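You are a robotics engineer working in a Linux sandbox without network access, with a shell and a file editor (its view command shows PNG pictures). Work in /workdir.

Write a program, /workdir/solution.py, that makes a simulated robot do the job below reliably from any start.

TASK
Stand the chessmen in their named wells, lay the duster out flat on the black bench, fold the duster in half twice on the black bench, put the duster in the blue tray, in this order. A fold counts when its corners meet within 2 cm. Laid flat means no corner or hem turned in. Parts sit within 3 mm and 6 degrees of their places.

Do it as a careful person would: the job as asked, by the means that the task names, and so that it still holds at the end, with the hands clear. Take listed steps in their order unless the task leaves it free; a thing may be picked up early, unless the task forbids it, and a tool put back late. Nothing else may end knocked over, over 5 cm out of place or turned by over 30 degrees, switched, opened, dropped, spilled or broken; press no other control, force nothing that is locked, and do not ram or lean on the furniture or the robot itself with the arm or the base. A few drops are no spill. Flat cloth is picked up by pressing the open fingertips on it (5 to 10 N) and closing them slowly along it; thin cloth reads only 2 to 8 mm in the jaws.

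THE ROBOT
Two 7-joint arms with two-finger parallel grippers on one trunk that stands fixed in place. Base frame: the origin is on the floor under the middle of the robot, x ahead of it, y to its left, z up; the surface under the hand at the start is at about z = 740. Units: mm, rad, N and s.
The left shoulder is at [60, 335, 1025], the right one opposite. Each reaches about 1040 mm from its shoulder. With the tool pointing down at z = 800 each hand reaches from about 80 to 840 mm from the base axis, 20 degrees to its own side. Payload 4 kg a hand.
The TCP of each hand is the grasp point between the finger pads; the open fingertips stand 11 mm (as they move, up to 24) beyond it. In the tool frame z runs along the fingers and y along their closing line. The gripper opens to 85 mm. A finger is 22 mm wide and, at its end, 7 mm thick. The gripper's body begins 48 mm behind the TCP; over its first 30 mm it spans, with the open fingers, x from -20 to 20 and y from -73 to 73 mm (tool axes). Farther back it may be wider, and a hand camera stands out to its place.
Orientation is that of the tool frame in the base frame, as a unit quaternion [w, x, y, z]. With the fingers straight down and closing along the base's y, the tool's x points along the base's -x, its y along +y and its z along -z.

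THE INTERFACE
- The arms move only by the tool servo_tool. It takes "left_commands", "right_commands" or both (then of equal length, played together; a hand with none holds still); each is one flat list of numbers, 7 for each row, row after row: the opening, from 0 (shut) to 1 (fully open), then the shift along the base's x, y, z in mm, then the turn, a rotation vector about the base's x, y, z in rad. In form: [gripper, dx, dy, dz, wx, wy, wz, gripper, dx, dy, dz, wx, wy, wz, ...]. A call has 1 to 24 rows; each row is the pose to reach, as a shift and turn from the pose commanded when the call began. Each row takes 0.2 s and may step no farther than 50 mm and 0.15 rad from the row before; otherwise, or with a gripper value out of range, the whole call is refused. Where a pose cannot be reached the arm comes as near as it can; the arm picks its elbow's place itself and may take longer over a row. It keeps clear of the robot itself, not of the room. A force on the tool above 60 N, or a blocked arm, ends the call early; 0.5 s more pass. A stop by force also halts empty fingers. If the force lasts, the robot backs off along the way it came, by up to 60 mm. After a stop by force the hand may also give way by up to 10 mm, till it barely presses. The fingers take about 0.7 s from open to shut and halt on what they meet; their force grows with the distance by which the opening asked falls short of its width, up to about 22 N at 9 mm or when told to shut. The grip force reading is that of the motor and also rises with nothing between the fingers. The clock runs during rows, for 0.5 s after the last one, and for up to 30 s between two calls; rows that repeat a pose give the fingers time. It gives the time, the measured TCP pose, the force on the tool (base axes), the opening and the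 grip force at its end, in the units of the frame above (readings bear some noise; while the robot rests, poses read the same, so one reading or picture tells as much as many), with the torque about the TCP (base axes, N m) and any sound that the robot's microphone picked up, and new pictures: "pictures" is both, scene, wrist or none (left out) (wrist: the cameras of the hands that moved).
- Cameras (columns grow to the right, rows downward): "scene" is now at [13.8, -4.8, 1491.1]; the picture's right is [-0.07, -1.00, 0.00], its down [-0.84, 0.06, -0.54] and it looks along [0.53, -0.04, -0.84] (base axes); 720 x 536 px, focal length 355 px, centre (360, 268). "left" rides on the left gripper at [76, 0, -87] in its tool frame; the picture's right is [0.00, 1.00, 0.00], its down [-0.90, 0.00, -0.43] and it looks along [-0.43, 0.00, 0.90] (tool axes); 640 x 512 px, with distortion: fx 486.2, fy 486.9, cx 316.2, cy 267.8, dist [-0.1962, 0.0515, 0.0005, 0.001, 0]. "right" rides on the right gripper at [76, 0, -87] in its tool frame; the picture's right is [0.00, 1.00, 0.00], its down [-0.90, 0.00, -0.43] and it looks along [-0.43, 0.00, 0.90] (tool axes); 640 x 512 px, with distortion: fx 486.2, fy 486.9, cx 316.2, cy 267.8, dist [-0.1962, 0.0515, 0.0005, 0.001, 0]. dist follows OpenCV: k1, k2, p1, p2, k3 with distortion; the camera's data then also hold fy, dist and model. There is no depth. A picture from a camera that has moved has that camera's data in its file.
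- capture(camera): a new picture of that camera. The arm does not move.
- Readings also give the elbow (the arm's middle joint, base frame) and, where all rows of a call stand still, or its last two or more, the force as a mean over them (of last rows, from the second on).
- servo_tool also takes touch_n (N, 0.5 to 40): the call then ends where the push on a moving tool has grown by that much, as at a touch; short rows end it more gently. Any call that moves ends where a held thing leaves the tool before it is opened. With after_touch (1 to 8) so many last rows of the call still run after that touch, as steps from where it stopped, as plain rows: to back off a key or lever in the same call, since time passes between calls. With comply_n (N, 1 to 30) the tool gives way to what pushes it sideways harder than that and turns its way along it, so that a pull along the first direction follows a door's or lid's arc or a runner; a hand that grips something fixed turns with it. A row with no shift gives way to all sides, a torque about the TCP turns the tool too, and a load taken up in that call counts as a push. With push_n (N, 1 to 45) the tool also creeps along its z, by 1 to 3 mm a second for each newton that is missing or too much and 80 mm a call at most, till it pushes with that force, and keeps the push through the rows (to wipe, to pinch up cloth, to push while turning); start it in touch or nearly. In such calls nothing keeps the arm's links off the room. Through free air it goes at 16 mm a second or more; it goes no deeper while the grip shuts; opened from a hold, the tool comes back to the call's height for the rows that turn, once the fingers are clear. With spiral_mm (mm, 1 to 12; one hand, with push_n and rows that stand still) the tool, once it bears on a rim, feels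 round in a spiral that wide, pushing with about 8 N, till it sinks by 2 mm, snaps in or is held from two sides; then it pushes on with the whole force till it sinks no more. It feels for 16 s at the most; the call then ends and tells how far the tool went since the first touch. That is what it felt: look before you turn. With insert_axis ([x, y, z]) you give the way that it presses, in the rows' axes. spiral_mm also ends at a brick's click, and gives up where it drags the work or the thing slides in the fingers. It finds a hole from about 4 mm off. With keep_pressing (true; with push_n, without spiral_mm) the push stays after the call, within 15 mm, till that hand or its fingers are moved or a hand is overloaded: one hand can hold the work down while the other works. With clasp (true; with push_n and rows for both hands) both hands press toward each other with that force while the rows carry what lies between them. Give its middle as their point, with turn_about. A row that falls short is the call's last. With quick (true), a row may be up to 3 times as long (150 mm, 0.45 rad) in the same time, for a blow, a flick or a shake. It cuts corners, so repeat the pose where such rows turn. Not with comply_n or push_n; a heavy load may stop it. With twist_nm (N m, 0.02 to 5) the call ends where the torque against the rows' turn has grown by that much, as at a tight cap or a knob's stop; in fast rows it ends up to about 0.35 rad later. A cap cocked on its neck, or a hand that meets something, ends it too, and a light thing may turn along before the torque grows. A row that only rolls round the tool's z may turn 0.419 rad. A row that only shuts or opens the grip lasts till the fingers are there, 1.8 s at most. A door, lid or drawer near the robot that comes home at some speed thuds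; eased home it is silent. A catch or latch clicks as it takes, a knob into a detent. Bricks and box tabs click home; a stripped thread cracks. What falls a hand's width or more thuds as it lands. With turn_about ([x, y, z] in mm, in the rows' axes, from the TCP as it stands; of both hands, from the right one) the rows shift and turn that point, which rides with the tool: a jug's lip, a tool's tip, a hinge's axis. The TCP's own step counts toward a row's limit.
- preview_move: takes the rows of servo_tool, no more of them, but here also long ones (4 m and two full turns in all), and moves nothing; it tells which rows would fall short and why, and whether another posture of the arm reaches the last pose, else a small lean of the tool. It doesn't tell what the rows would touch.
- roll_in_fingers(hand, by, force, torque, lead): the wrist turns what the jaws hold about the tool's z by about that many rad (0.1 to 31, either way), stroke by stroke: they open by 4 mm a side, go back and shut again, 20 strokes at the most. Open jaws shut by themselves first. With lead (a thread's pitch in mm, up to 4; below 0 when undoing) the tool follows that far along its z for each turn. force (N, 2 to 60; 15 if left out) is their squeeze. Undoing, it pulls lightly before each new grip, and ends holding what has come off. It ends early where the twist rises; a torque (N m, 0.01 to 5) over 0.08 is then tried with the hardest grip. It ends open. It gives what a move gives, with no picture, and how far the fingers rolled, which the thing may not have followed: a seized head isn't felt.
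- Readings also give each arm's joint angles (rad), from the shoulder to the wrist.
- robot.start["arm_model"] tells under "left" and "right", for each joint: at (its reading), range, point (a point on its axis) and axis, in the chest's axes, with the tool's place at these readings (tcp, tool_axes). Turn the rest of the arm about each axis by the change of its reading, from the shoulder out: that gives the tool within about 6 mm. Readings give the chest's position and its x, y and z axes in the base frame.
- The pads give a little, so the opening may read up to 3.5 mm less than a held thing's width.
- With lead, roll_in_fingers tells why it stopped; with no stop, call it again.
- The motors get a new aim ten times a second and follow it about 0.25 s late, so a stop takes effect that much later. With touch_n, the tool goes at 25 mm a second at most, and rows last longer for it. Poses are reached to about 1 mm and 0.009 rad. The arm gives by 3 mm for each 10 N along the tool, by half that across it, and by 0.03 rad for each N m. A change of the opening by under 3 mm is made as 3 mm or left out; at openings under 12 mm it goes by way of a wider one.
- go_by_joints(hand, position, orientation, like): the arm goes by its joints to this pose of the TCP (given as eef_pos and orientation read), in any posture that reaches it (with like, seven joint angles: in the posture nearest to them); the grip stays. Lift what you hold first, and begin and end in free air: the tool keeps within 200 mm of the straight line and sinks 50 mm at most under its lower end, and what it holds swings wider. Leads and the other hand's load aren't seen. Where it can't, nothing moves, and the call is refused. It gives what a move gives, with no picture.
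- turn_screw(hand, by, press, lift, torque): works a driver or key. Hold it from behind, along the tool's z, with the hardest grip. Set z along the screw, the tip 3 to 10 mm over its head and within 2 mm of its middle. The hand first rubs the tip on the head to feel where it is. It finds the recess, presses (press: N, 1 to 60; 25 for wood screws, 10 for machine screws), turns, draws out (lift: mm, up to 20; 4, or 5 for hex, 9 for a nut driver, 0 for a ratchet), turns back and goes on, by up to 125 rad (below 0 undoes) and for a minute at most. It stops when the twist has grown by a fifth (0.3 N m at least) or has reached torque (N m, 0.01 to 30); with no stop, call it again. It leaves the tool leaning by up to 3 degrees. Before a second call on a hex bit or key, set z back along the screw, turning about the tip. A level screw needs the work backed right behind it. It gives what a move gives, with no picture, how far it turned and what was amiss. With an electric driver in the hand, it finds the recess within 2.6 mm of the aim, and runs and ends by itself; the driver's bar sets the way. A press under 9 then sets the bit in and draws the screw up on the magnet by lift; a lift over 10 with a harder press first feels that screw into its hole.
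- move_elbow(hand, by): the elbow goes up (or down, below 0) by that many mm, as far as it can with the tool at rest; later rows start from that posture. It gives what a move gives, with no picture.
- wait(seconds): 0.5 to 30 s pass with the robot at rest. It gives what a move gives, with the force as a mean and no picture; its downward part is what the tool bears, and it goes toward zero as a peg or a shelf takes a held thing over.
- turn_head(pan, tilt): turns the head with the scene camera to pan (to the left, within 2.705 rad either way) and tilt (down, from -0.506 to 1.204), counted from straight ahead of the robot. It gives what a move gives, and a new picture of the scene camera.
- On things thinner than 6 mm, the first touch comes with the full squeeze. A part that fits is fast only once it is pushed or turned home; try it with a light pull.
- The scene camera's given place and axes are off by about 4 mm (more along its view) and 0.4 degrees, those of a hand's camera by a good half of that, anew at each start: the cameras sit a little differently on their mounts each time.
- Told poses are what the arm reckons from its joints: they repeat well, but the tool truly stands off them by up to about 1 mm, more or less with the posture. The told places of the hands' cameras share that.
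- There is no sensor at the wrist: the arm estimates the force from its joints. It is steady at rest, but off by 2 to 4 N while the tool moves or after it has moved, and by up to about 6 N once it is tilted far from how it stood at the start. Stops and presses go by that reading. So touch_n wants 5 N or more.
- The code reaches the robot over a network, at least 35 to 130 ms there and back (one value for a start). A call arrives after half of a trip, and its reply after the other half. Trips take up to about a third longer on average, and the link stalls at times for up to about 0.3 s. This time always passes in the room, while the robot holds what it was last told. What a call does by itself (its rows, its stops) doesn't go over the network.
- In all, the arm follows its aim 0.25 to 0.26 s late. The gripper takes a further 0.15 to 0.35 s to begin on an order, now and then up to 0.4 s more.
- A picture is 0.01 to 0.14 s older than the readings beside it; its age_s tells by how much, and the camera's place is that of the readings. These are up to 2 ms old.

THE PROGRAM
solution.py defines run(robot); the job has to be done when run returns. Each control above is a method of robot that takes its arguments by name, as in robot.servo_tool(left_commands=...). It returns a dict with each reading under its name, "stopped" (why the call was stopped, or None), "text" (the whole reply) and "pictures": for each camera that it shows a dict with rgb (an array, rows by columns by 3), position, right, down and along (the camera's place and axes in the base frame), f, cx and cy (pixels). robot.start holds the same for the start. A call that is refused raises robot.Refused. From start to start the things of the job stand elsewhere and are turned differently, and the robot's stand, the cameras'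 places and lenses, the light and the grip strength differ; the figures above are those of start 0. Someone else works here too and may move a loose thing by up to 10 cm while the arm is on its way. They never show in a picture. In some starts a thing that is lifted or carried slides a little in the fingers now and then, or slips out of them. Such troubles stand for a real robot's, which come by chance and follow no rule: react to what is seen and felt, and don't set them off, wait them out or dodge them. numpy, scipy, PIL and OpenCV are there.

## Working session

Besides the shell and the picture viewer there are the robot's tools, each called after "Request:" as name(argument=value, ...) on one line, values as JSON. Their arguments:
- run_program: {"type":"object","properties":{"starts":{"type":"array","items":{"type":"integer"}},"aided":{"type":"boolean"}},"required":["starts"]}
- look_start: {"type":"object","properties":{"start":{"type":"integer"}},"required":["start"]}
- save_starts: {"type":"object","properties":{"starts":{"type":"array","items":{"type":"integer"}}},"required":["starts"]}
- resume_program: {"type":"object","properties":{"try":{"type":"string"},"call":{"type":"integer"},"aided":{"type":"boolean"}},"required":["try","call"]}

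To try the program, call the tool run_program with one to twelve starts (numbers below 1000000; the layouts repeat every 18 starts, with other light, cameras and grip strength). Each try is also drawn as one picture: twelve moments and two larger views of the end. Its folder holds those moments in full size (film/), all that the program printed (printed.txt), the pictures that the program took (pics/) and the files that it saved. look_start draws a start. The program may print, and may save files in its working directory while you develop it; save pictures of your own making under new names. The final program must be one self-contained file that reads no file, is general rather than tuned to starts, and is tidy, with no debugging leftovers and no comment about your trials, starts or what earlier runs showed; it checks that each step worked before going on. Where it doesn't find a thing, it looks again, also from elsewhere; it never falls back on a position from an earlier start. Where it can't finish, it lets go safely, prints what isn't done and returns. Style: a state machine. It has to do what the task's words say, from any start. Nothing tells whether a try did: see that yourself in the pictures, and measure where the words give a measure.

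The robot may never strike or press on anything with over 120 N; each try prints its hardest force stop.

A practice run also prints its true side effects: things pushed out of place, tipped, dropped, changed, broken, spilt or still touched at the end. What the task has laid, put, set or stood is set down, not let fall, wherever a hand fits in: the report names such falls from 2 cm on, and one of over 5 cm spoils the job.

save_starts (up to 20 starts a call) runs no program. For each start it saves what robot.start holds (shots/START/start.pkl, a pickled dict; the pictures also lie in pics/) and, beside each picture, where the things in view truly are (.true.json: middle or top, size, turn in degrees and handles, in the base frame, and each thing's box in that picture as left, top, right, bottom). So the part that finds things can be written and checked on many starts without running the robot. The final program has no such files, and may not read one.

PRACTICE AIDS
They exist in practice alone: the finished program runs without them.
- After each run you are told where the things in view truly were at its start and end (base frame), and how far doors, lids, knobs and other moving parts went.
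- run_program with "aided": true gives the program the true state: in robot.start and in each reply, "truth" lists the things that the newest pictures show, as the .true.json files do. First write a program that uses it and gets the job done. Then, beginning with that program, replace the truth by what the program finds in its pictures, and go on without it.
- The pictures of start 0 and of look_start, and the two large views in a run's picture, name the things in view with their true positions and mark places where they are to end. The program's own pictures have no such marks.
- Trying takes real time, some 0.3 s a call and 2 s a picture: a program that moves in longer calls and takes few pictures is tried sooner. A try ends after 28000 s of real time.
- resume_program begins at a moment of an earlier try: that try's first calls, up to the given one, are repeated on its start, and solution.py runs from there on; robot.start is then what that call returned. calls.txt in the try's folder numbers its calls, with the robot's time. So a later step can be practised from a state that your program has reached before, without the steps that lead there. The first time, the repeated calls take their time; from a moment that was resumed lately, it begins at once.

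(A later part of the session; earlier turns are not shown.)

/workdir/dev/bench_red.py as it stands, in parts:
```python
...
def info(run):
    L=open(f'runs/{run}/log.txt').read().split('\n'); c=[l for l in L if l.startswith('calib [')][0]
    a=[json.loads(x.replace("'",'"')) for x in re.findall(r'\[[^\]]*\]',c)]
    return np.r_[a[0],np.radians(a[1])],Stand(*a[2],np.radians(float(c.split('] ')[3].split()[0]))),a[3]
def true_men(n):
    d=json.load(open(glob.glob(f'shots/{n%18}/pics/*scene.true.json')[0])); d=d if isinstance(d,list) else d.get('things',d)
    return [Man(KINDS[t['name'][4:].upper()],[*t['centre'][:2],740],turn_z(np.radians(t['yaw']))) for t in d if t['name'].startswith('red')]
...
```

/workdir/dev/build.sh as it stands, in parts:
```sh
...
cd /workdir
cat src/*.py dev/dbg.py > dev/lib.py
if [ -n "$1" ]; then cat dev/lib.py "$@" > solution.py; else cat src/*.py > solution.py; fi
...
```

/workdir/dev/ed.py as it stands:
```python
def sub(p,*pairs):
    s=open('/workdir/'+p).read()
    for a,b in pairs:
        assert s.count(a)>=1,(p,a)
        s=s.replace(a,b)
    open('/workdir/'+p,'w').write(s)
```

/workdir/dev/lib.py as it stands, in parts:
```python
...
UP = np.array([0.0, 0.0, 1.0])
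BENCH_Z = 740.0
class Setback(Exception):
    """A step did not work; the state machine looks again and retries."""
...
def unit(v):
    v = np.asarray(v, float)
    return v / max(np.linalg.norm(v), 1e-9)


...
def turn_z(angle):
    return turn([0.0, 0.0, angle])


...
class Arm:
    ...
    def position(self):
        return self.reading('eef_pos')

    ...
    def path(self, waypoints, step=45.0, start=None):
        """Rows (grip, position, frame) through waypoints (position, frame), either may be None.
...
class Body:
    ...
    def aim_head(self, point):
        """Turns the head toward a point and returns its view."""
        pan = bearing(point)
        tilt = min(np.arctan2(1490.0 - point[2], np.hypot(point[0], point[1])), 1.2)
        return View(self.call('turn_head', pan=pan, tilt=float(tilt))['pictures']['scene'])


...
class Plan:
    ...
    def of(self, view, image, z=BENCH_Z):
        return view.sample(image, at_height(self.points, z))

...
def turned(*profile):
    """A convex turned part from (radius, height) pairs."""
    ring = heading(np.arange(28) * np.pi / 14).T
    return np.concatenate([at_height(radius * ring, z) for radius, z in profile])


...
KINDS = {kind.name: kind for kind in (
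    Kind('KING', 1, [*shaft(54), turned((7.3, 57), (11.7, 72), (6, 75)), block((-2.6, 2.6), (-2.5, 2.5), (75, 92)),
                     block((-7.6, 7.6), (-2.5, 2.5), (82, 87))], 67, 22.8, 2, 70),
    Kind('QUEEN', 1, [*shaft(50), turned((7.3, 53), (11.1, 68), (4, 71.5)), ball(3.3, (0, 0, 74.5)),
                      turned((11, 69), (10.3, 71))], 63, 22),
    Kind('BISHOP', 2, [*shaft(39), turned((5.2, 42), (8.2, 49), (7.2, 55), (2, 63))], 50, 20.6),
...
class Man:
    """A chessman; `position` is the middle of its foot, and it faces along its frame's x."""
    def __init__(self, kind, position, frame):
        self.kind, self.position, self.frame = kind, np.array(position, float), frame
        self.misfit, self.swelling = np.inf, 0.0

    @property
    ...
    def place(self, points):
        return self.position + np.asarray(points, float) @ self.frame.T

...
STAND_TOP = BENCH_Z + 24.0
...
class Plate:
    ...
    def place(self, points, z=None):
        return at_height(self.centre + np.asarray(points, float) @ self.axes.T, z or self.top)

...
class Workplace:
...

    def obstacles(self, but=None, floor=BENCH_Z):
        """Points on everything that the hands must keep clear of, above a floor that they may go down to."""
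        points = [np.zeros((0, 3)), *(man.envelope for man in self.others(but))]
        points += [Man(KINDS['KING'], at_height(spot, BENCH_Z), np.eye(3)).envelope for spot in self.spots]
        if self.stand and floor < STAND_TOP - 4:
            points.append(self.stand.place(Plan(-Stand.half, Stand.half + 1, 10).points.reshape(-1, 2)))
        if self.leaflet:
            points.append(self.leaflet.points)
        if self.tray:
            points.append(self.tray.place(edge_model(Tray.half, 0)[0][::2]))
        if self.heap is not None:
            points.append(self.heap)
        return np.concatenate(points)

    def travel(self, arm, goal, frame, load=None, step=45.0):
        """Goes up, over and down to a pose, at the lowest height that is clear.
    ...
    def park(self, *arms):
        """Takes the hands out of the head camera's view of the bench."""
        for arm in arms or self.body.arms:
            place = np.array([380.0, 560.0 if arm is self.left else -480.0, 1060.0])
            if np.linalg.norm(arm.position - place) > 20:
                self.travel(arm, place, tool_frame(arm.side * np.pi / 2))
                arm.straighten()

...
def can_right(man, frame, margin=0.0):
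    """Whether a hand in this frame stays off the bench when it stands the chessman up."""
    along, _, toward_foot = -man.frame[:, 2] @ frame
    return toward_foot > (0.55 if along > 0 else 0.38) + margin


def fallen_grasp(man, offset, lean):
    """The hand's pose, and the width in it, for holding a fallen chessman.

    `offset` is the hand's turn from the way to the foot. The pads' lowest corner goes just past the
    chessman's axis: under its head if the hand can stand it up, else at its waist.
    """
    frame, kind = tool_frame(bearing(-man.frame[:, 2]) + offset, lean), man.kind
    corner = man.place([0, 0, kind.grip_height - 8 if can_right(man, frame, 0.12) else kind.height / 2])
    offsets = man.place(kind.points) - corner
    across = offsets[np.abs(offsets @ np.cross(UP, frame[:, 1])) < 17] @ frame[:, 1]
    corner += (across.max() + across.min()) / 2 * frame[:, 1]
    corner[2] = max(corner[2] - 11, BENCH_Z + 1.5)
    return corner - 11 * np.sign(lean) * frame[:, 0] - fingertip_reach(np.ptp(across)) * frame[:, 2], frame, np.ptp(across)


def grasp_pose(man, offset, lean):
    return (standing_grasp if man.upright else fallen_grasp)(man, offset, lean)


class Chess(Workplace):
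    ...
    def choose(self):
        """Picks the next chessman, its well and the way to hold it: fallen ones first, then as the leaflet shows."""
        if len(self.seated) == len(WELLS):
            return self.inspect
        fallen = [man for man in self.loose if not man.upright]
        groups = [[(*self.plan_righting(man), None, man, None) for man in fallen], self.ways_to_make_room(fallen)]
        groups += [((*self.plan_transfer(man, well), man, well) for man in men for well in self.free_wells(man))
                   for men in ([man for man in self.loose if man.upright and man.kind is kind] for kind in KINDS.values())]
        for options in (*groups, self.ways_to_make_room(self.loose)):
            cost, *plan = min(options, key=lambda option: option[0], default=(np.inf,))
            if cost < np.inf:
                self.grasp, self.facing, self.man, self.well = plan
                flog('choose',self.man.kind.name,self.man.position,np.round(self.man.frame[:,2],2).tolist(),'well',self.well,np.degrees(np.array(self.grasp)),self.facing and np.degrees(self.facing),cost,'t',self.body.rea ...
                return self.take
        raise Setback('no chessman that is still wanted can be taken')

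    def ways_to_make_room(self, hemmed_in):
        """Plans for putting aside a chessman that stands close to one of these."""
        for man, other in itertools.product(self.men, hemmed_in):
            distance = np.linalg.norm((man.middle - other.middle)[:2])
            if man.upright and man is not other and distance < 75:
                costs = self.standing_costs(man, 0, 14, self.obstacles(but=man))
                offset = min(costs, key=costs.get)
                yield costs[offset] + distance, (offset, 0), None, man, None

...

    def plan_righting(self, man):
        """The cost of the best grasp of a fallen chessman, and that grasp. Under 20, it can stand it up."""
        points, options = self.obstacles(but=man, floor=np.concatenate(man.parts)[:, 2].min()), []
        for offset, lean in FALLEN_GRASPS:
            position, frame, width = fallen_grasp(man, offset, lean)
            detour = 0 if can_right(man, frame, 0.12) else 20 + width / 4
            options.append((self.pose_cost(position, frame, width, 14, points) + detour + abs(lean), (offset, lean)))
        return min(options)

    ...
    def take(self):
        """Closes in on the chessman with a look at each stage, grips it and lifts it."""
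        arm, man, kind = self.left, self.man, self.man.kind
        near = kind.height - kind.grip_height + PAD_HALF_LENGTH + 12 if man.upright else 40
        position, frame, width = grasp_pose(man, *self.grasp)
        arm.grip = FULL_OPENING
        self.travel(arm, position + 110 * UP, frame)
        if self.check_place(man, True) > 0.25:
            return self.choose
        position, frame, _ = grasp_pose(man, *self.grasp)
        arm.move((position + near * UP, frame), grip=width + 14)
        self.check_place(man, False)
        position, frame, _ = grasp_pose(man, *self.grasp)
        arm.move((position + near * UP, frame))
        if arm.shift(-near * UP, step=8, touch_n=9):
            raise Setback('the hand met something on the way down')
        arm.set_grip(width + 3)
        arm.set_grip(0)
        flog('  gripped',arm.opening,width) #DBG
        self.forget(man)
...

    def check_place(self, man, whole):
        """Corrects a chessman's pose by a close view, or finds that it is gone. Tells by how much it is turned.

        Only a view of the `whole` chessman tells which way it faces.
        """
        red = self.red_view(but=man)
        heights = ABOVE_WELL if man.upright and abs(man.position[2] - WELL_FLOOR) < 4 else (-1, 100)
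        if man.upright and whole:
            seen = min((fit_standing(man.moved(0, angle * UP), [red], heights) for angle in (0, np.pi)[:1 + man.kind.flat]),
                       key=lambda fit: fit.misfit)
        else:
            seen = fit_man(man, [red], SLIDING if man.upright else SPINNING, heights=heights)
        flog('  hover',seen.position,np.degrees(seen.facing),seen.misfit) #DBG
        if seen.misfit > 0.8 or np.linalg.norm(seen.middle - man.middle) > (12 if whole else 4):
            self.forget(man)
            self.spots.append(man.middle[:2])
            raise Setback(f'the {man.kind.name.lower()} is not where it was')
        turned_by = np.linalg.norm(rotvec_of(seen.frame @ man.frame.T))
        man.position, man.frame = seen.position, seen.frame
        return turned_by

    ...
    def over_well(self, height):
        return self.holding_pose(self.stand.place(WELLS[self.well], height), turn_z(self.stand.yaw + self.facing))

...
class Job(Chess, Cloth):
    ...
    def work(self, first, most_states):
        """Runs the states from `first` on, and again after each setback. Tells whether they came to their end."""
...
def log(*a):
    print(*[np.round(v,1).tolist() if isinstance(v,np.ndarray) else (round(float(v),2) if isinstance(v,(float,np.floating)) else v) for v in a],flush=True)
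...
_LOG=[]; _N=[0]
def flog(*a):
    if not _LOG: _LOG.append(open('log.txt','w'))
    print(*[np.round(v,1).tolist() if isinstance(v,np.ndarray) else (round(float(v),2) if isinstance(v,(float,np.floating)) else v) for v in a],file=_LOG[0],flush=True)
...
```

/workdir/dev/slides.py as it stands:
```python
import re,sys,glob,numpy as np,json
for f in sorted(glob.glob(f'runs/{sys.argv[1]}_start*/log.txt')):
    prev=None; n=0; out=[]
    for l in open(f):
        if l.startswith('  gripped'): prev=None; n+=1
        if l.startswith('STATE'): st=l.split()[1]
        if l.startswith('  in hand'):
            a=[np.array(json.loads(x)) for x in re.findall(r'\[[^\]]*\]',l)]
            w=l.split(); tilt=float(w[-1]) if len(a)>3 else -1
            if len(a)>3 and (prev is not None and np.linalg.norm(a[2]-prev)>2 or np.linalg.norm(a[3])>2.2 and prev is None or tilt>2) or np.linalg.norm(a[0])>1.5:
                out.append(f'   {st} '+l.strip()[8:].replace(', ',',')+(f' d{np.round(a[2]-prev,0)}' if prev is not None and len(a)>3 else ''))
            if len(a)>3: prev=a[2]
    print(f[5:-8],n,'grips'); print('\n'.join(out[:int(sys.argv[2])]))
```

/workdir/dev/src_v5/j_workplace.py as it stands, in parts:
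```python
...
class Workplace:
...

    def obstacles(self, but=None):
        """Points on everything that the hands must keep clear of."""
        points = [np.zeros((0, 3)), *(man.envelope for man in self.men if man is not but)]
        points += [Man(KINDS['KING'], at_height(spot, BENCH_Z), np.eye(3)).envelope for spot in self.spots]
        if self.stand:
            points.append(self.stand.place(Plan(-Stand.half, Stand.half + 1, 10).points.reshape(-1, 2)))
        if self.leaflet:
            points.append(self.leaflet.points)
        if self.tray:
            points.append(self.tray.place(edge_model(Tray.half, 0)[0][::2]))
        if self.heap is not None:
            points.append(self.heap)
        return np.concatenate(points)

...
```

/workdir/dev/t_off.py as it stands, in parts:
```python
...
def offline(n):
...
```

```bash
cd /workdir && cat > /tmp/p.py <<'E'
import sys; sys.path.insert(0,'dev')
from ed import sub
sub('src/j_workplace.py',
("    def obstacles(self, but=None, floor=BENCH_Z):\n        \"\"\"Points on everything that the hands must keep clear of, above a floor that they may go down to.\"\"\"",
 "    def obstacles(self, but=None):\n        \"\"\"Points on everything that the hands must keep clear of.\"\"\""),
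("        if self.stand and floor < STAND_TOP - 4:\n","        if self.stand:\n"))
sub('src/e_chess.py',
("        self.misfit, self.swelling = np.inf, 0.0\n","        self.misfit, self.swelling, self.seen_from_above = np.inf, 0.0, False\n"))
sub('src/k_chessjob.py',
("    corner[2] = max(corner[2] - 11, BENCH_Z + 1.5)\n","    corner[2] = max(corner[2] - 11, STAND_TOP + 3 if corner[2] > STAND_TOP + 2 else BENCH_Z + 1.5)\n"),
("""    def plan_righting(self, man):
        \"\"\"The cost of the best grasp of a fallen chessman, and that grasp. Under 20, it can stand it up.\"\"\"
        points, options = self.obstacles(but=man, floor=np.concatenate(man.parts)[:, 2].min()), []
""","""    def plan_righting(self, man, alone=False):
        \"\"\"The cost of the best grasp of a fallen chessman, or of one that lay `alone` there, and that grasp.\"\"\"
        points, options = np.zeros((0, 3)) if alone else self.obstacles(but=man), []
"""),
("        for options in (*groups, self.ways_to_make_room(self.loose)):","        for options in groups:"),
("""    def ways_to_make_room(self, hemmed_in):
        \"\"\"Plans for putting aside a chessman that stands close to one of these.\"\"\"
        for man, other in itertools.product(self.men, hemmed_in):
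            distance = np.linalg.norm((man.middle - other.middle)[:2])
            if man.upright and man is not other and distance < 75:
""","""    def ways_to_make_room(self, fallen):
        \"\"\"Plans for putting aside a chessman that keeps the hand from a fallen one.\"\"\"
        for man, other in itertools.product(self.men, fallen):
            distance = np.linalg.norm((man.middle - other.middle)[:2])
            if man.upright and distance < 75 and self.plan_righting(other, alone=True)[0] < np.inf:
"""),
("""        if self.check_place(man, True) > 0.25:
            return self.choose
""","""        if self.check_place(man, not man.seen_from_above) > 0.25:
            return self.choose
"""),
("self.check_place(man, False)","self.check_place(man)"),
("""    def check_place(self, man, whole):
        \"\"\"Corrects a chessman's pose by a close view, or finds that it is gone. Tells by how much it is turned.

        Only a view of the `whole` chessman tells which way it faces.
        \"\"\"
""","""    def check_place(self, man, find_facing=False):
        \"\"\"Corrects a chessman's pose by a view from above, or finds that it is gone. Tells by how much it is turned.\"\"\"
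"""),
("if man.upright and whole:","if man.upright and find_facing:"),
("> (12 if whole else 4):","> (5 if man.seen_from_above else 12):"),
("        man.position, man.frame = seen.position, seen.frame\n        return turned_by","        man.position, man.frame, man.seen_from_above = seen.position, seen.frame, True\n        return turned_by"))
open('dev/dbg.py','a').write('''import builtins as _b
def print(*a,**k):
    if not k and a and str(a[0]).startswith(('Setback in','Letting')): return flog(*a) if a[0].startswith('Let') else None
    _b.print(*a,**k)
''')
E
python3 /tmp/p.py; cat > dev/e_drop.py <<'E'
class Dropper(Job):
    drops=0; last=-1
    def carry(self):
        n=len(self.seated); rng=self.rng
        if n>self.last and rng.random()<.6 and self.drops<5:
            self.last=n; self.drops+=1; arm=self.left
            play=self.body.play
            def bad(paths,tolerance=8.):
                self.body.play=play; p=paths[arm]; k=min(int(rng.uniform(.1,1.1)*len(p)),len(p)-2)
                play({arm:[(g if i<k else 60,q,f) for i,(g,q,f) in enumerate(p)]})
            self.body.play=bad
            self.travel(arm,*self.over_well(STAND_TOP+45),self.held.envelope,step=35)
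            name=self.held.kind.name; self.held=None
            raise Setback('DROPPED '+name)
        self.last=max(n,self.last)
        return super().carry()
def run(robot):
    job=Dropper(robot); job.rng=np.random.default_rng(int(job.left.position.sum()*10))
    ok=job.work(job.prepare,10) and job.work(job.clear_stand,150)
    job.park(); job.body.aim_head((480,170,740))
    log('chess',ok,len(job.seated),'drops',job.drops,'t',job.body.readings['t'],'rt',_time.time()-_T0)
E
dev/build.sh dev/e_drop.py && python3 dev/lint.py dev/lib.py; cat dev/t_off.py; cat > dev/t.py <<'E'
import sys; sys.path.insert(0,'dev')
from t_off import *
import time
job=offline(12); lib._LOG[:]=[sys.stdout]
t=time.time(); job.choose(); print(time.time()-t)
kn=[m for m in job.loose if m.kind.name=='KNIGHT'][0]; job.loose.remove(kn)
way=unit([-0.67,0.73,-0.15]); level=unit(np.cross(UP,way)); 
for kind,pos,way in (('KNIGHT',[353.2,200,756],way),('KING',[400,60,754],unit([1,0,-.03])),('ROOK',job.stand.place((0,0),778),unit([0,1,-.05])),('KNIGHT',job.stand.place((0,76),756),unit([*job.stand.axes[:,0],-.15]))):
    level=unit(np.cross(UP,way)); man=Man(KINDS[kind],pos,np.column_stack([np.cross(level,way),level,way])@turn_z(np.pi/2))
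    job.loose.append(man); t=time.time(); job.choose(); p,f,w=grasp_pose(job.man,*job.grasp); log(p,w,can_right(man,f),time.time()-t); job.loose.remove(man)
E
python3 dev/t.py
```

```text
undefined []
attrs ['Refused', 'SimpleNamespace', 'discard', 'format_exc', 'fun', 'time']
unused ['brief', 'truth', 'crop', 'load_scan', 'run_view', 'overlay', 'sees']
import sys,time,pickle,glob,json; sys.path.insert(0,'dev')
import lib
from lib import *
lib._LOG.append(sys.stdout)
class Fake:
    class Refused(Exception): pass
    def __init__(s,n): s.start=pickle.load(open(f'shots/{n}/start.pkl','rb'))
def offline(n):
    job=Job(Fake(n)); g={}; men={}
    for f in glob.glob(f'shots/{n}/pics/*.true.json'):
        for t in json.load(open(f))['things']:
            g[t['name']]=t
            if t['name'].startswith('red'): men[tuple(np.round(t['centre'][:2]))]=t
    st=g['cream show stand']; job.stand=Stand(*st['centre'][:2],np.radians(st['yaw']))
    be=g['black bench']['top'] if 'black bench' in g else [610,80]
    job.tray=Tray(be[0]-170,be[1]-360,0); job.front=be[0]-390
    job.labels=['BISHOP','QUEEN','KING','BISHOP','ROOK','KNIGHT','KNIGHT','ROOK']
    job.loose=[Man(KINDS[t['name'].split()[1].upper()],at_height(t['centre'],740),turn_z(np.radians(t['yaw']))) for t in men.values()]
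    return job
if __name__=='__main__':
    lib._LOG[0]=open('/dev/null','w')
    for n in range(18):
        job=offline(n); t0=time.time(); out=[]
        while job.loose:
            job.choose(); c=job.plan_transfer(job.man,job.well)[0]; job.loose.remove(job.man); job.seated.add(job.well)
            out.append(f'{job.man.kind.name[:2]}{job.well}:{c:.0f}/{np.degrees(job.grasp[1]):.0f}')
        print(n,*out,round(time.time()-t0,1))
choose KING [453.0, 397.0, 740.0] [0.0, 0.0, 1.0] well 2 [0.0, 0.0] 180.0 5.2 t 0.0
0.04057884216308594
choose KNIGHT [353.2, 200.0, 756.0] [-0.67, 0.73, -0.15] well None [180.0, 42.0] None 41.9 t 0.0
[336.5, 213.8, 766.0] 26.5 False 0.02
choose KING [400.0, 60.0, 754.0] [1.0, 0.0, -0.03] well None [0.0, 35.0] None 5.72 t 0.0
[463.3, 60.0, 766.9] 23.4 True 0.02
choose ROOK [579.0, 94.0, 778.0] [0.0, 1.0, -0.05] well None [0.0, 35.0] None 10.45 t 0.0
[579.0, 142.3, 792.4] 22.8 True 0.03
choose KNIGHT [654.9, 90.0, 756.0] [-0.05, -0.99, -0.15] well None [90.0, -15.0] None 39.48 t 0.0
[659.3, 61.5, 762.1] 60.27 False 0.02
```

Request:
run_program(starts=[1,5,12,17,25,4], aided=true)

```text
start 1: the program ran to its end; ended at 619 s after 418 calls; force stops 0; side effects: none; picture: runs/049_start1/film.png
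truly, at the start (base frame, mm): cream show stand middle [482.0, 428.0, 752.0], turned 83.0 degrees; red bishop middle [292.0, 301.0, 771.0], turned -70.0 degrees; red queen middle [327.0, 248.0, 779.0], turned 150.0 degrees; red king middle [288.0, 354.0, 786.0], turned 15.0 degrees; red bishop middle [328.0, 465.0, 771.0], turned -138.0 degrees; red rook middle [274.0, 466.0, 766.0], turned -160.0 degrees; red knight middle [235.0, 94.0, 769.0], turned -56.0 degrees; red knight middle [518.0, 254.0, 769.0], turned 76.0 degrees; red rook middle [632.0, 320.0, 766.0], turned 74.0 degrees; duster middle [472.0, 161.0, 765.0], its own corners [[542.0, 131.0, 753.0], [495.0, 74.0, 741.0], [407.0, 148.0, 741.0], [489.0, 262.0, 747.0]], 23% lying open; black bench top [610.0, 80.0, 740.0], turned -90.0 degrees; tray top [440.0, -280.0, 744.0], turned -90.0 degrees; blue tray middle [440.0, -280.0, 751.0], turned -90.0 degrees; leaflet middle [797.0, 399.0, 873.0], turned -81.0 degrees
truly, at the end (base frame, mm): cream show stand middle [482.0, 428.0, 752.0], turned 83.0 degrees; red bishop middle [457.0, 507.0, 787.0], turned 49.0 degrees; red queen middle [443.0, 407.0, 795.0], turned 157.0 degrees; red king middle [450.0, 458.0, 802.0], turned 85.0 degrees; red bishop middle [437.0, 358.0, 787.0], turned -148.0 degrees; red rook middle [511.0, 500.0, 782.0], turned 172.0 degrees; red knight middle [498.0, 401.0, 785.0], turned 83.0 degrees; red knight middle [505.0, 452.0, 785.0], turned 82.0 degrees; red rook middle [492.0, 351.0, 782.0], turned 84.0 degrees; duster middle [473.0, 162.0, 764.0], its own corners [[543.0, 130.0, 754.0], [495.0, 74.0, 741.0], [407.0, 148.0, 741.0], [497.0, 258.0, 741.0]], 23% lying open; black bench top [610.0, 80.0, 740.0], turned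 -90.0 degrees; tray top [440.0, -280.0, 744.0], turned -90.0 degrees; blue tray middle [440.0, -280.0, 751.0], turned -90.0 degrees
chess True 8 drops 5 t 619.0 rt 587.21

start 5: the program ran to its end; ended at 726 s after 444 calls; force stops 0; side effects: none; picture: runs/049_start5/film.png
truly, at the start (base frame, mm): cream show stand middle [583.0, 339.0, 752.0], turned 147.0 degrees; red bishop middle [361.0, 284.0, 771.0], turned 24.0 degrees; red queen middle [422.0, 173.0, 779.0], turned -86.0 degrees; red king middle [338.0, 146.0, 786.0], turned 42.0 degrees; red bishop middle [381.0, 434.0, 771.0], turned 147.0 degrees; red rook middle [358.0, 227.0, 766.0], turned 179.0 degrees; red knight middle [590.0, 150.0, 769.0], turned 57.0 degrees; red knight middle [511.0, 178.0, 769.0], turned 179.0 degrees; red rook middle [309.0, 203.0, 766.0], turned -95.0 degrees; duster middle [538.0, 21.0, 757.0], its own corners [[605.0, -20.0, 750.0], [531.0, -88.0, 741.0], [475.0, 25.0, 741.0], [574.0, 108.0, 741.0]], 22% lying open; black bench top [660.0, -20.0, 740.0], turned -90.0 degrees; tray top [490.0, -380.0, 744.0], turned -90.0 degrees; blue tray middle [490.0, -380.0, 751.0], turned -90.0 degrees
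truly, at the end (base frame, mm): cream show stand middle [583.0, 339.0, 752.0], turned 147.0 degrees; red bishop middle [627.0, 268.0, 787.0], turned 20.0 degrees; red queen middle [585.0, 296.0, 795.0], turned -89.0 degrees; red king middle [543.0, 323.0, 802.0], turned -31.0 degrees; red bishop middle [501.0, 349.0, 787.0], turned 159.0 degrees; red rook middle [531.0, 397.0, 782.0], turned 146.0 degrees; red knight middle [614.0, 343.0, 785.0], turned 147.0 degrees; red knight middle [572.0, 370.0, 785.0], turned 146.0 degrees; red rook middle [657.0, 315.0, 782.0], turned -32.0 degrees; duster middle [425.0, -91.0, 756.0], its own corners [[483.0, -59.0, 741.0], [480.0, -164.0, 741.0], [334.0, -95.0, 747.0], [400.0, -39.0, 740.0]], 24% lying open; black bench top [660.0, -20.0, 740.0], turned -90.0 degrees; tray top [490.0, -380.0, 744.0], turned -90.0 degrees; blue tray middle [490.0, -380.0, 751.0], turned -90.0 degrees
chess True 8 drops 3 t 726.1 rt 811.15

start 12: the program ran to its end; ended at 549 s after 350 calls; force stops 0; side effects: none; picture: runs/049_start12/film.png
truly, at the start (base frame, mm): cream show stand middle [579.0, 94.0, 752.0], turned -93.0 degrees; red bishop middle [474.0, 187.0, 771.0], turned 140.0 degrees; red queen middle [228.0, 49.0, 779.0], turned -117.0 degrees; red king middle [453.0, 397.0, 786.0], turned 126.0 degrees; red bishop middle [343.0, 261.0, 771.0], turned 80.0 degrees; red rook middle [374.0, 327.0, 766.0], turned -65.0 degrees; red knight middle [344.0, 208.0, 769.0], turned -31.0 degrees; red knight middle [529.0, 311.0, 769.0], turned 59.0 degrees; red rook middle [307.0, 127.0, 766.0], turned -114.0 degrees; duster middle [454.0, -61.0, 758.0], its own corners [[496.0, -96.0, 745.0],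 [467.0, -171.0, 741.0], [392.0, -89.0, 741.0], [484.0, 34.0, 756.0]], 25% lying open; black bench top [610.0, -70.0, 740.0], turned -90.0 degrees; tray top [440.0, -430.0, 744.0], turned -90.0 degrees; leaflet middle [810.0, 145.0, 873.0], turned -106.0 degrees; blue tray middle [440.0, -430.0, 751.0], turned -90.0 degrees
truly, at the end (base frame, mm): cream show stand middle [579.0, 94.0, 752.0], turned -93.0 degrees; red bishop middle [619.0, 167.0, 787.0], turned 136.0 degrees; red queen middle [617.0, 117.0, 795.0], turned -120.0 degrees; red king middle [613.0, 67.0, 802.0], turned 93.0 degrees; red bishop middle [611.0, 16.0, 787.0], turned -8.0 degrees; red rook middle [564.0, 170.0, 782.0], turned -91.0 degrees; red knight middle [560.0, 119.0, 785.0], turned -94.0 degrees; red knight middle [558.0, 69.0, 785.0], turned -93.0 degrees; red rook middle [555.0, 20.0, 782.0], turned -94.0 degrees; duster middle [453.0, -61.0, 757.0], its own corners [[495.0, -97.0, 744.0], [467.0, -171.0, 741.0], [391.0, -90.0, 741.0], [488.0, 31.0, 741.0]], 25% lying open; black bench top [610.0, -70.0, 740.0], turned -90.0 degrees; tray top [440.0, -430.0, 744.0], turned -90.0 degrees; blue tray middle [440.0, -430.0, 751.0], turned -90.0 degrees
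chess True 8 drops 4 t 549.3 rt 509.75

start 17: the program ran to its end; ended at 1570 s after 828 calls; force stops 0; side effects: none; picture: runs/049_start17/film.png
truly, at the start (base frame, mm): cream show stand middle [558.0, 264.0, 752.0], turned 64.0 degrees; red bishop middle [245.0, 50.0, 771.0], turned -20.0 degrees; red queen middle [409.0, 178.0, 779.0], turned 27.0 degrees; red king middle [257.0, 345.0, 786.0], turned -88.0 degrees; red bishop middle [251.0, 146.0, 771.0], turned -18.0 degrees; red rook middle [396.0, 340.0, 766.0], turned 89.0 degrees; red knight middle [416.0, 510.0, 769.0], turned -160.0 degrees; red knight middle [316.0, 186.0, 769.0], turned -77.0 degrees; red rook middle [331.0, 261.0, 766.0], turned -5.0 degrees; duster middle [528.0, -4.0, 758.0], its own corners [[571.0, -22.0, 751.0], [547.0, -86.0, 741.0], [485.0, -35.0, 743.0], [552.0, 101.0, 741.0]], 23% lying open; black bench top [610.0, -20.0, 740.0], turned -90.0 degrees; tray top [440.0, -380.0, 744.0], turned -90.0 degrees; leaflet middle [788.0, 285.0, 873.0], turned -90.0 degrees; blue tray middle [440.0, -380.0, 751.0], turned -90.0 degrees
truly, at the end (base frame, mm): cream show stand middle [558.0, 264.0, 752.0], turned 64.0 degrees; red bishop middle [557.0, 348.0, 787.0], turned 141.0 degrees; red queen middle [515.0, 258.0, 795.0], turned 30.0 degrees; red king middle [536.0, 302.0, 802.0], turned -115.0 degrees; red bishop middle [492.0, 213.0, 787.0], turned -13.0 degrees; red rook middle [308.0, 449.0, 766.0], turned 88.0 degrees; red knight middle [416.0, 510.0, 769.0], turned -160.0 degrees; red knight middle [316.0, 186.0, 769.0], turned -77.0 degrees; red rook middle [331.0, 261.0, 766.0], turned -5.0 degrees; duster middle [439.0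, -64.0, 755.0], its own corners [[497.0, -122.0, 741.0], [434.0, -62.0, 740.0], [424.0, -97.0, 742.0], [499.0, 8.0, 741.0]], 26% lying open; black bench top [610.0, -20.0, 740.0], turned -90.0 degrees; tray top [440.0, -380.0, 744.0], turned -90.0 degrees; blue tray middle [440.0, -380.0, 751.0], turned -90.0 degrees
chess False 4 drops 3 t 1569.7 rt 1753.28

start 25: the program ran to its end; ended at 1536 s after 810 calls; force stops 0; side effects: none; picture: runs/049_start25/film.png
truly, at the start (base frame, mm): cream show stand middle [552.0, 364.0, 752.0], turned -156.0 degrees; red bishop middle [311.0, 402.0, 771.0], turned 77.0 degrees; red queen middle [526.0, 179.0, 779.0], turned 151.0 degrees; red king middle [375.0, 319.0, 786.0], turned 57.0 degrees; red bishop middle [324.0, 131.0, 771.0], turned 97.0 degrees; red rook middle [376.0, 421.0, 766.0], turned 127.0 degrees; red knight middle [421.0, 92.0, 769.0], turned 98.0 degrees; red knight middle [590.0, 197.0, 769.0], turned 94.0 degrees; red rook middle [385.0, 155.0, 766.0], turned 93.0 degrees; duster middle [537.0, -66.0, 763.0], its own corners [[577.0, -82.0, 747.0], [545.0, -154.0, 741.0], [491.0, -85.0, 741.0], [558.0, 34.0, 741.0]], 19% lying open; black bench top [660.0, -70.0, 740.0], turned -90.0 degrees; tray top [490.0, -430.0, 744.0], turned -90.0 degrees; leaflet middle [839.0, 207.0, 873.0], turned -76.0 degrees
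truly, at the end (base frame, mm): cream show stand middle [552.0, 364.0, 752.0], turned -156.0 degrees; red bishop middle [635.0, 362.0, 787.0], turned 71.0 degrees; red queen middle [590.0, 342.0, 795.0], turned 146.0 degrees; red king middle [544.0, 321.0, 802.0], turned 25.0 degrees; red bishop middle [499.0, 300.0, 787.0], turned 163.0 degrees; red rook middle [376.0, 421.0, 766.0], turned 127.0 degrees; red knight middle [421.0, 92.0, 769.0], turned 98.0 degrees; red knight middle [670.0, 486.0, 753.0], turned -39.0 degrees; red rook middle [340.0, 240.0, 766.0], turned 91.0 degrees; duster middle [468.0, -132.0, 755.0], its own corners [[575.0, -160.0, 741.0], [484.0, -95.0, 753.0], [459.0, -124.0, 752.0], [555.0, -118.0, 741.0]], 20% lying open; black bench top [660.0, -70.0, 740.0], turned -90.0 degrees; tray top [490.0, -430.0, 744.0], turned -90.0 degrees; blue tray middle [490.0, -430.0, 751.0], turned -90.0 degrees
chess False 4 drops 3 t 1536.4 rt 1750.71

start 4: the program ran to its end; ended at 418 s after 281 calls; force stops 0; side effects: none; picture: runs/049_start4/film.png
truly, at the start (base frame, mm): cream show stand middle [535.0, 202.0, 752.0], turned -177.0 degrees; red bishop middle [250.0, 284.0, 771.0], turned 117.0 degrees; red queen middle [307.0, 286.0, 779.0], turned 48.0 degrees; red king middle [329.0, 574.0, 786.0], turned 127.0 degrees; red bishop middle [506.0, 364.0, 771.0], turned -146.0 degrees; red rook middle [487.0, 435.0, 766.0], turned -99.0 degrees; red knight middle [276.0, 189.0, 769.0], turned 129.0 degrees; red knight middle [354.0, 371.0, 769.0], turned 151.0 degrees; red rook middle [406.0, 438.0, 766.0], turned -169.0 degrees; duster middle [468.0, 36.0, 764.0], its own corners [[527.0, 19.0, 741.0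], [520.0, -66.0, 741.0], [404.0, 53.0, 775.0], [442.0, 134.0, 773.0]], 20% lying open; black bench top [610.0, 30.0, 740.0], turned -90.0 degrees; tray top [440.0, -330.0, 744.0], turned -90.0 degrees; blue tray middle [440.0, -330.0, 751.0], turned -90.0 degrees
truly, at the end (base frame, mm): cream show stand middle [535.0, 202.0, 752.0], turned -177.0 degrees; red bishop middle [612.0, 169.0, 787.0], turned 119.0 degrees; red queen middle [562.0, 167.0, 795.0], turned 51.0 degrees; red king middle [512.0, 165.0, 802.0], turned -177.0 degrees; red bishop middle [462.0, 162.0, 787.0], turned -132.0 degrees; red rook middle [459.0, 218.0, 782.0], turned -86.0 degrees; red knight middle [509.0, 220.0, 785.0], turned -177.0 degrees; red knight middle [559.0, 223.0, 785.0], turned -177.0 degrees; red rook middle [609.0, 225.0, 782.0], turned -176.0 degrees; duster middle [434.0, -54.0, 757.0], its own corners [[501.0, -87.0, 742.0], [459.0, -158.0, 741.0], [331.0, -6.0, 751.0], [493.0, 22.0, 746.0]], 25% lying open; black bench top [610.0, 30.0, 740.0], turned -90.0 degrees; tray top [440.0, -330.0, 744.0], turned -90.0 degrees; blue tray middle [440.0, -330.0, 751.0], turned -90.0 degrees
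chess True 8 drops 2 t 417.8 rt 462.67
```

```bash
cd /workdir
for n in 1 5 12 4; do echo "== $n: $(grep SETBACK runs/049_start$n/log.txt | sed "s/SETBACK Setback(.//; s/.) t [0-9.]* call//" | cut -c1-50 | tr '\n' ';')"; done; for n in 17 25; do echo "== $n"; grep "SETBACK\|^choose\|true {" runs/049_start$n/log.txt | sed "s/, /,/g; s/SETBACK Setback//; s/'size': [^]]*],//; s/\.0//g" | cut -c1-120 | awk '/DROPPED/{n++} n>=3' | head -14; done
```

```text
== 1: DROPPED QUEEN 79;DROPPED BISHOP 124;DROPPED BISHOP 225;DROPPED KNIGHT 315;DROPPED ROOK 364;
== 5: DROPPED BISHOP 98;DROPPED KNIGHT 164;not all the chessmen are found 179;DROPPED ROOK 249;the rook is not where it was 278;no chessman that is still wanted can be taken 334;no chessman that is still wanted can be taken 339;no chessman that is still wanted can be taken 353;no chessman that is still wanted can be taken 367;
== 12: DROPPED KING 58;DROPPED BISHOP 147;DROPPED ROOK 256;DROPPED ROOK 314;
== 4: DROPPED BISHOP 120;DROPPED ROOK 246;
== 17
('DROPPED BISHOP') t 321.8 call 195
   true {'name': 'red bishop','centre': [416,382,752],'yaw': 29,'tilt': 96,'foot_top_z': [728,775]}
choose BISHOP [385.3,398,755.7] [0.66,-0.74,-0.11] well None [90,15] None 41.38 t 352.3
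('there is no place for the bishop') t 369.5 call 218
   true {'name': 'red bishop','centre': [407,375,781],'yaw': -114,'tilt': 97,'foot_top_z': [760,802]}
choose BISHOP [384.8,397.8,755.5] [0.66,-0.74,-0.11] well None [90,15] None 41.85 t 423.3
('there is no place for the bishop') t 442.4 call 253
   true {'name': 'red bishop','centre': [406,374,782],'yaw': -116,'tilt': 96,'foot_top_z': [761,802]}
choose BISHOP [382.5,396.2,755.6] [0.68,-0.73,-0.11] well None [90,15] None 42.11 t 497.6
('there is no place for the bishop') t 515 call 287
   true {'name': 'red bishop','centre': [403,373,782],'yaw': -125,'tilt': 97,'foot_top_z': [760,804]}
choose BISHOP [377.6,390.8,755.4] [0.71,-0.69,-0.11] well None [90,15] None 44.28 t 619.8
('there is no place for the bishop') t 637.7 call 347
   true {'name': 'red bishop','centre': [399,369,780],'yaw': -130,'tilt': 96,'foot_top_z': [758,803]}
== 25
('DROPPED KNIGHT') t 1519.4 call 802
   true {'name': 'red knight','centre': [670,486,753],'yaw': -39,'tilt': 96,'foot_top_z': [735,771]}
```

```bash
cd /workdir && f(){ grep "SETBACK\|^choose\|true {\|aside\|gripped" runs/049_start$1/log.txt | sed "s/, /,/g; s/SETBACK Setback//; s/'size': [^]]*],//; s/\.0//g" | cut -c1-120 | awk "/DROPPED/{n++} n>=$2" | head -$3; }; f 25 1 32; echo; f 5 3 22
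```

```text
('DROPPED KING') t 93.2 call 53
   true {'name': 'red king','centre': [380,298,753],'yaw': 128,'tilt': 92,'foot_top_z': [735,770]}
choose KING [423.4,314,755.3] [-0.94,-0.34,-04] well None [180,0] None 287 t 118.5
  gripped 20.4 20.54
STATE put_aside t 131.6 rt 1287
  aside [326.8,284.3,754.5] [0.9,0.3,-0] 136.41
choose KING [326.8,284.3,754.5] [0.94,0.34,-04] well None [0,35] None 5.46 t 143.2
  gripped 20.8 23.33
STATE put_aside t 158.9 rt 151.19
  aside [400,270,740] [0,-0,1] 114.72
choose KING [400,270,740] [0,-0,1] well 2 [315,0] 0 5.55 t 169.4
  gripped 22.4 22.8
choose QUEEN [526.1,179.1,740] [0,0,1] well 1 [60,0] 150 53 t 198.9
  gripped 22.4 22
choose BISHOP [310.6,401.1,740] [0,0,1] well 0 [225,0] -210 53 t 223
  gripped 20.4 20.6
choose BISHOP [324.4,130.8,740] [0,0,1] well 3 [195,0] 150 53 t 250.2
  gripped 20.4 20.6
('DROPPED BISHOP') t 264.9 call 163
   true {'name': 'red bishop','centre': [424,157,752],'yaw': 37,'tilt': 96,'foot_top_z': [728,775]}
choose BISHOP [402.5,180.8,755.9] [0.67,-0.74,-0.1] well None [-90,-15] None 444 t 288.7
  gripped 63.6 64.17
STATE put_aside t 309.4 rt 289.97
('there is no place for the bishop') t 309.4 call 185
   true {'name': 'red bishop','centre': [424,158,781],'yaw': 38,'tilt': 95,'foot_top_z': [759,803]}
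choose BISHOP [404.4,179.6,755.2] [0.66,-0.74,-0.1] well None [-90,-15] None 45 t 350.9
  gripped 63.6 64.18
STATE put_aside t 369.9 rt 343.33
('there is no place for the bishop') t 369.9 call 219
   true {'name': 'red bishop','centre': [426,156,782],'yaw': 39,'tilt': 94,'foot_top_z': [760,804]}
choose BISHOP [404.9,178.7,755.4] [0.66,-0.74,-0.1] well None [90,15] None 45.86 t 412.9
  gripped 63.6 64.16

('DROPPED ROOK') t 394.3 call 249
   true {'name': 'red knight','centre': [511,130,751],'yaw': 153,'tilt': 97,'foot_top_z': [731,771]}
   true {'name': 'red rook','centre': [665,333,774],'yaw': -29,'tilt': 83,'foot_top_z': [751,796]}
choose ROOK [653.6,310.2,770.7] [0.42,0.9,0.12] well None [-90,15] None 44.35 t 417.8
  gripped 53.6 54.38
STATE put_aside t 433.9 rt 427.32
  aside [662.8,455.7,753.7] [-0.3,0.9,0.1] 29.82
choose ROOK [662.8,455.7,753.7] [-0.34,0.93,0.12] well None [0,35] None 3.41 t 442
('the rook is not where it was') t 447.6 call 278
   true {'name': 'red knight','centre': [511,130,751],'yaw': 153,'tilt': 97,'foot_top_z': [731,771]}
   true {'name': 'red rook','centre': [654,479,753],'yaw': 24,'tilt': 94,'foot_top_z': [732,774]}
choose ROOK [662.9,455.4,754.6] [-0.36,0.93,-06] well None [0,42] None 3.75 t 492.8
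  gripped 22.3 22.79
STATE put_aside t 507.2 rt 490.55
  aside [654,480,740] [0,0,1] 73.45
choose ROOK [654,480,740] [0,0,1] well 4 [75,0] 270 5.95 t 516.3
  gripped 22.7 22.4
('no chessman that is still wanted can be taken') t 540.4 call 334
   true {'name': 'red knight','centre': [511,130,751],'yaw': 153,'tilt': 97,'foot_top_z': [731,771]}
('no chessman that is still wanted can be taken') t 548.7 call 339
   true {'name': 'red knight','centre': [511,130,751],'yaw': 153,'tilt': 97,'foot_top_z': [731,771]}
('no chessman that is still wanted can be taken') t 568.9 call 353
```

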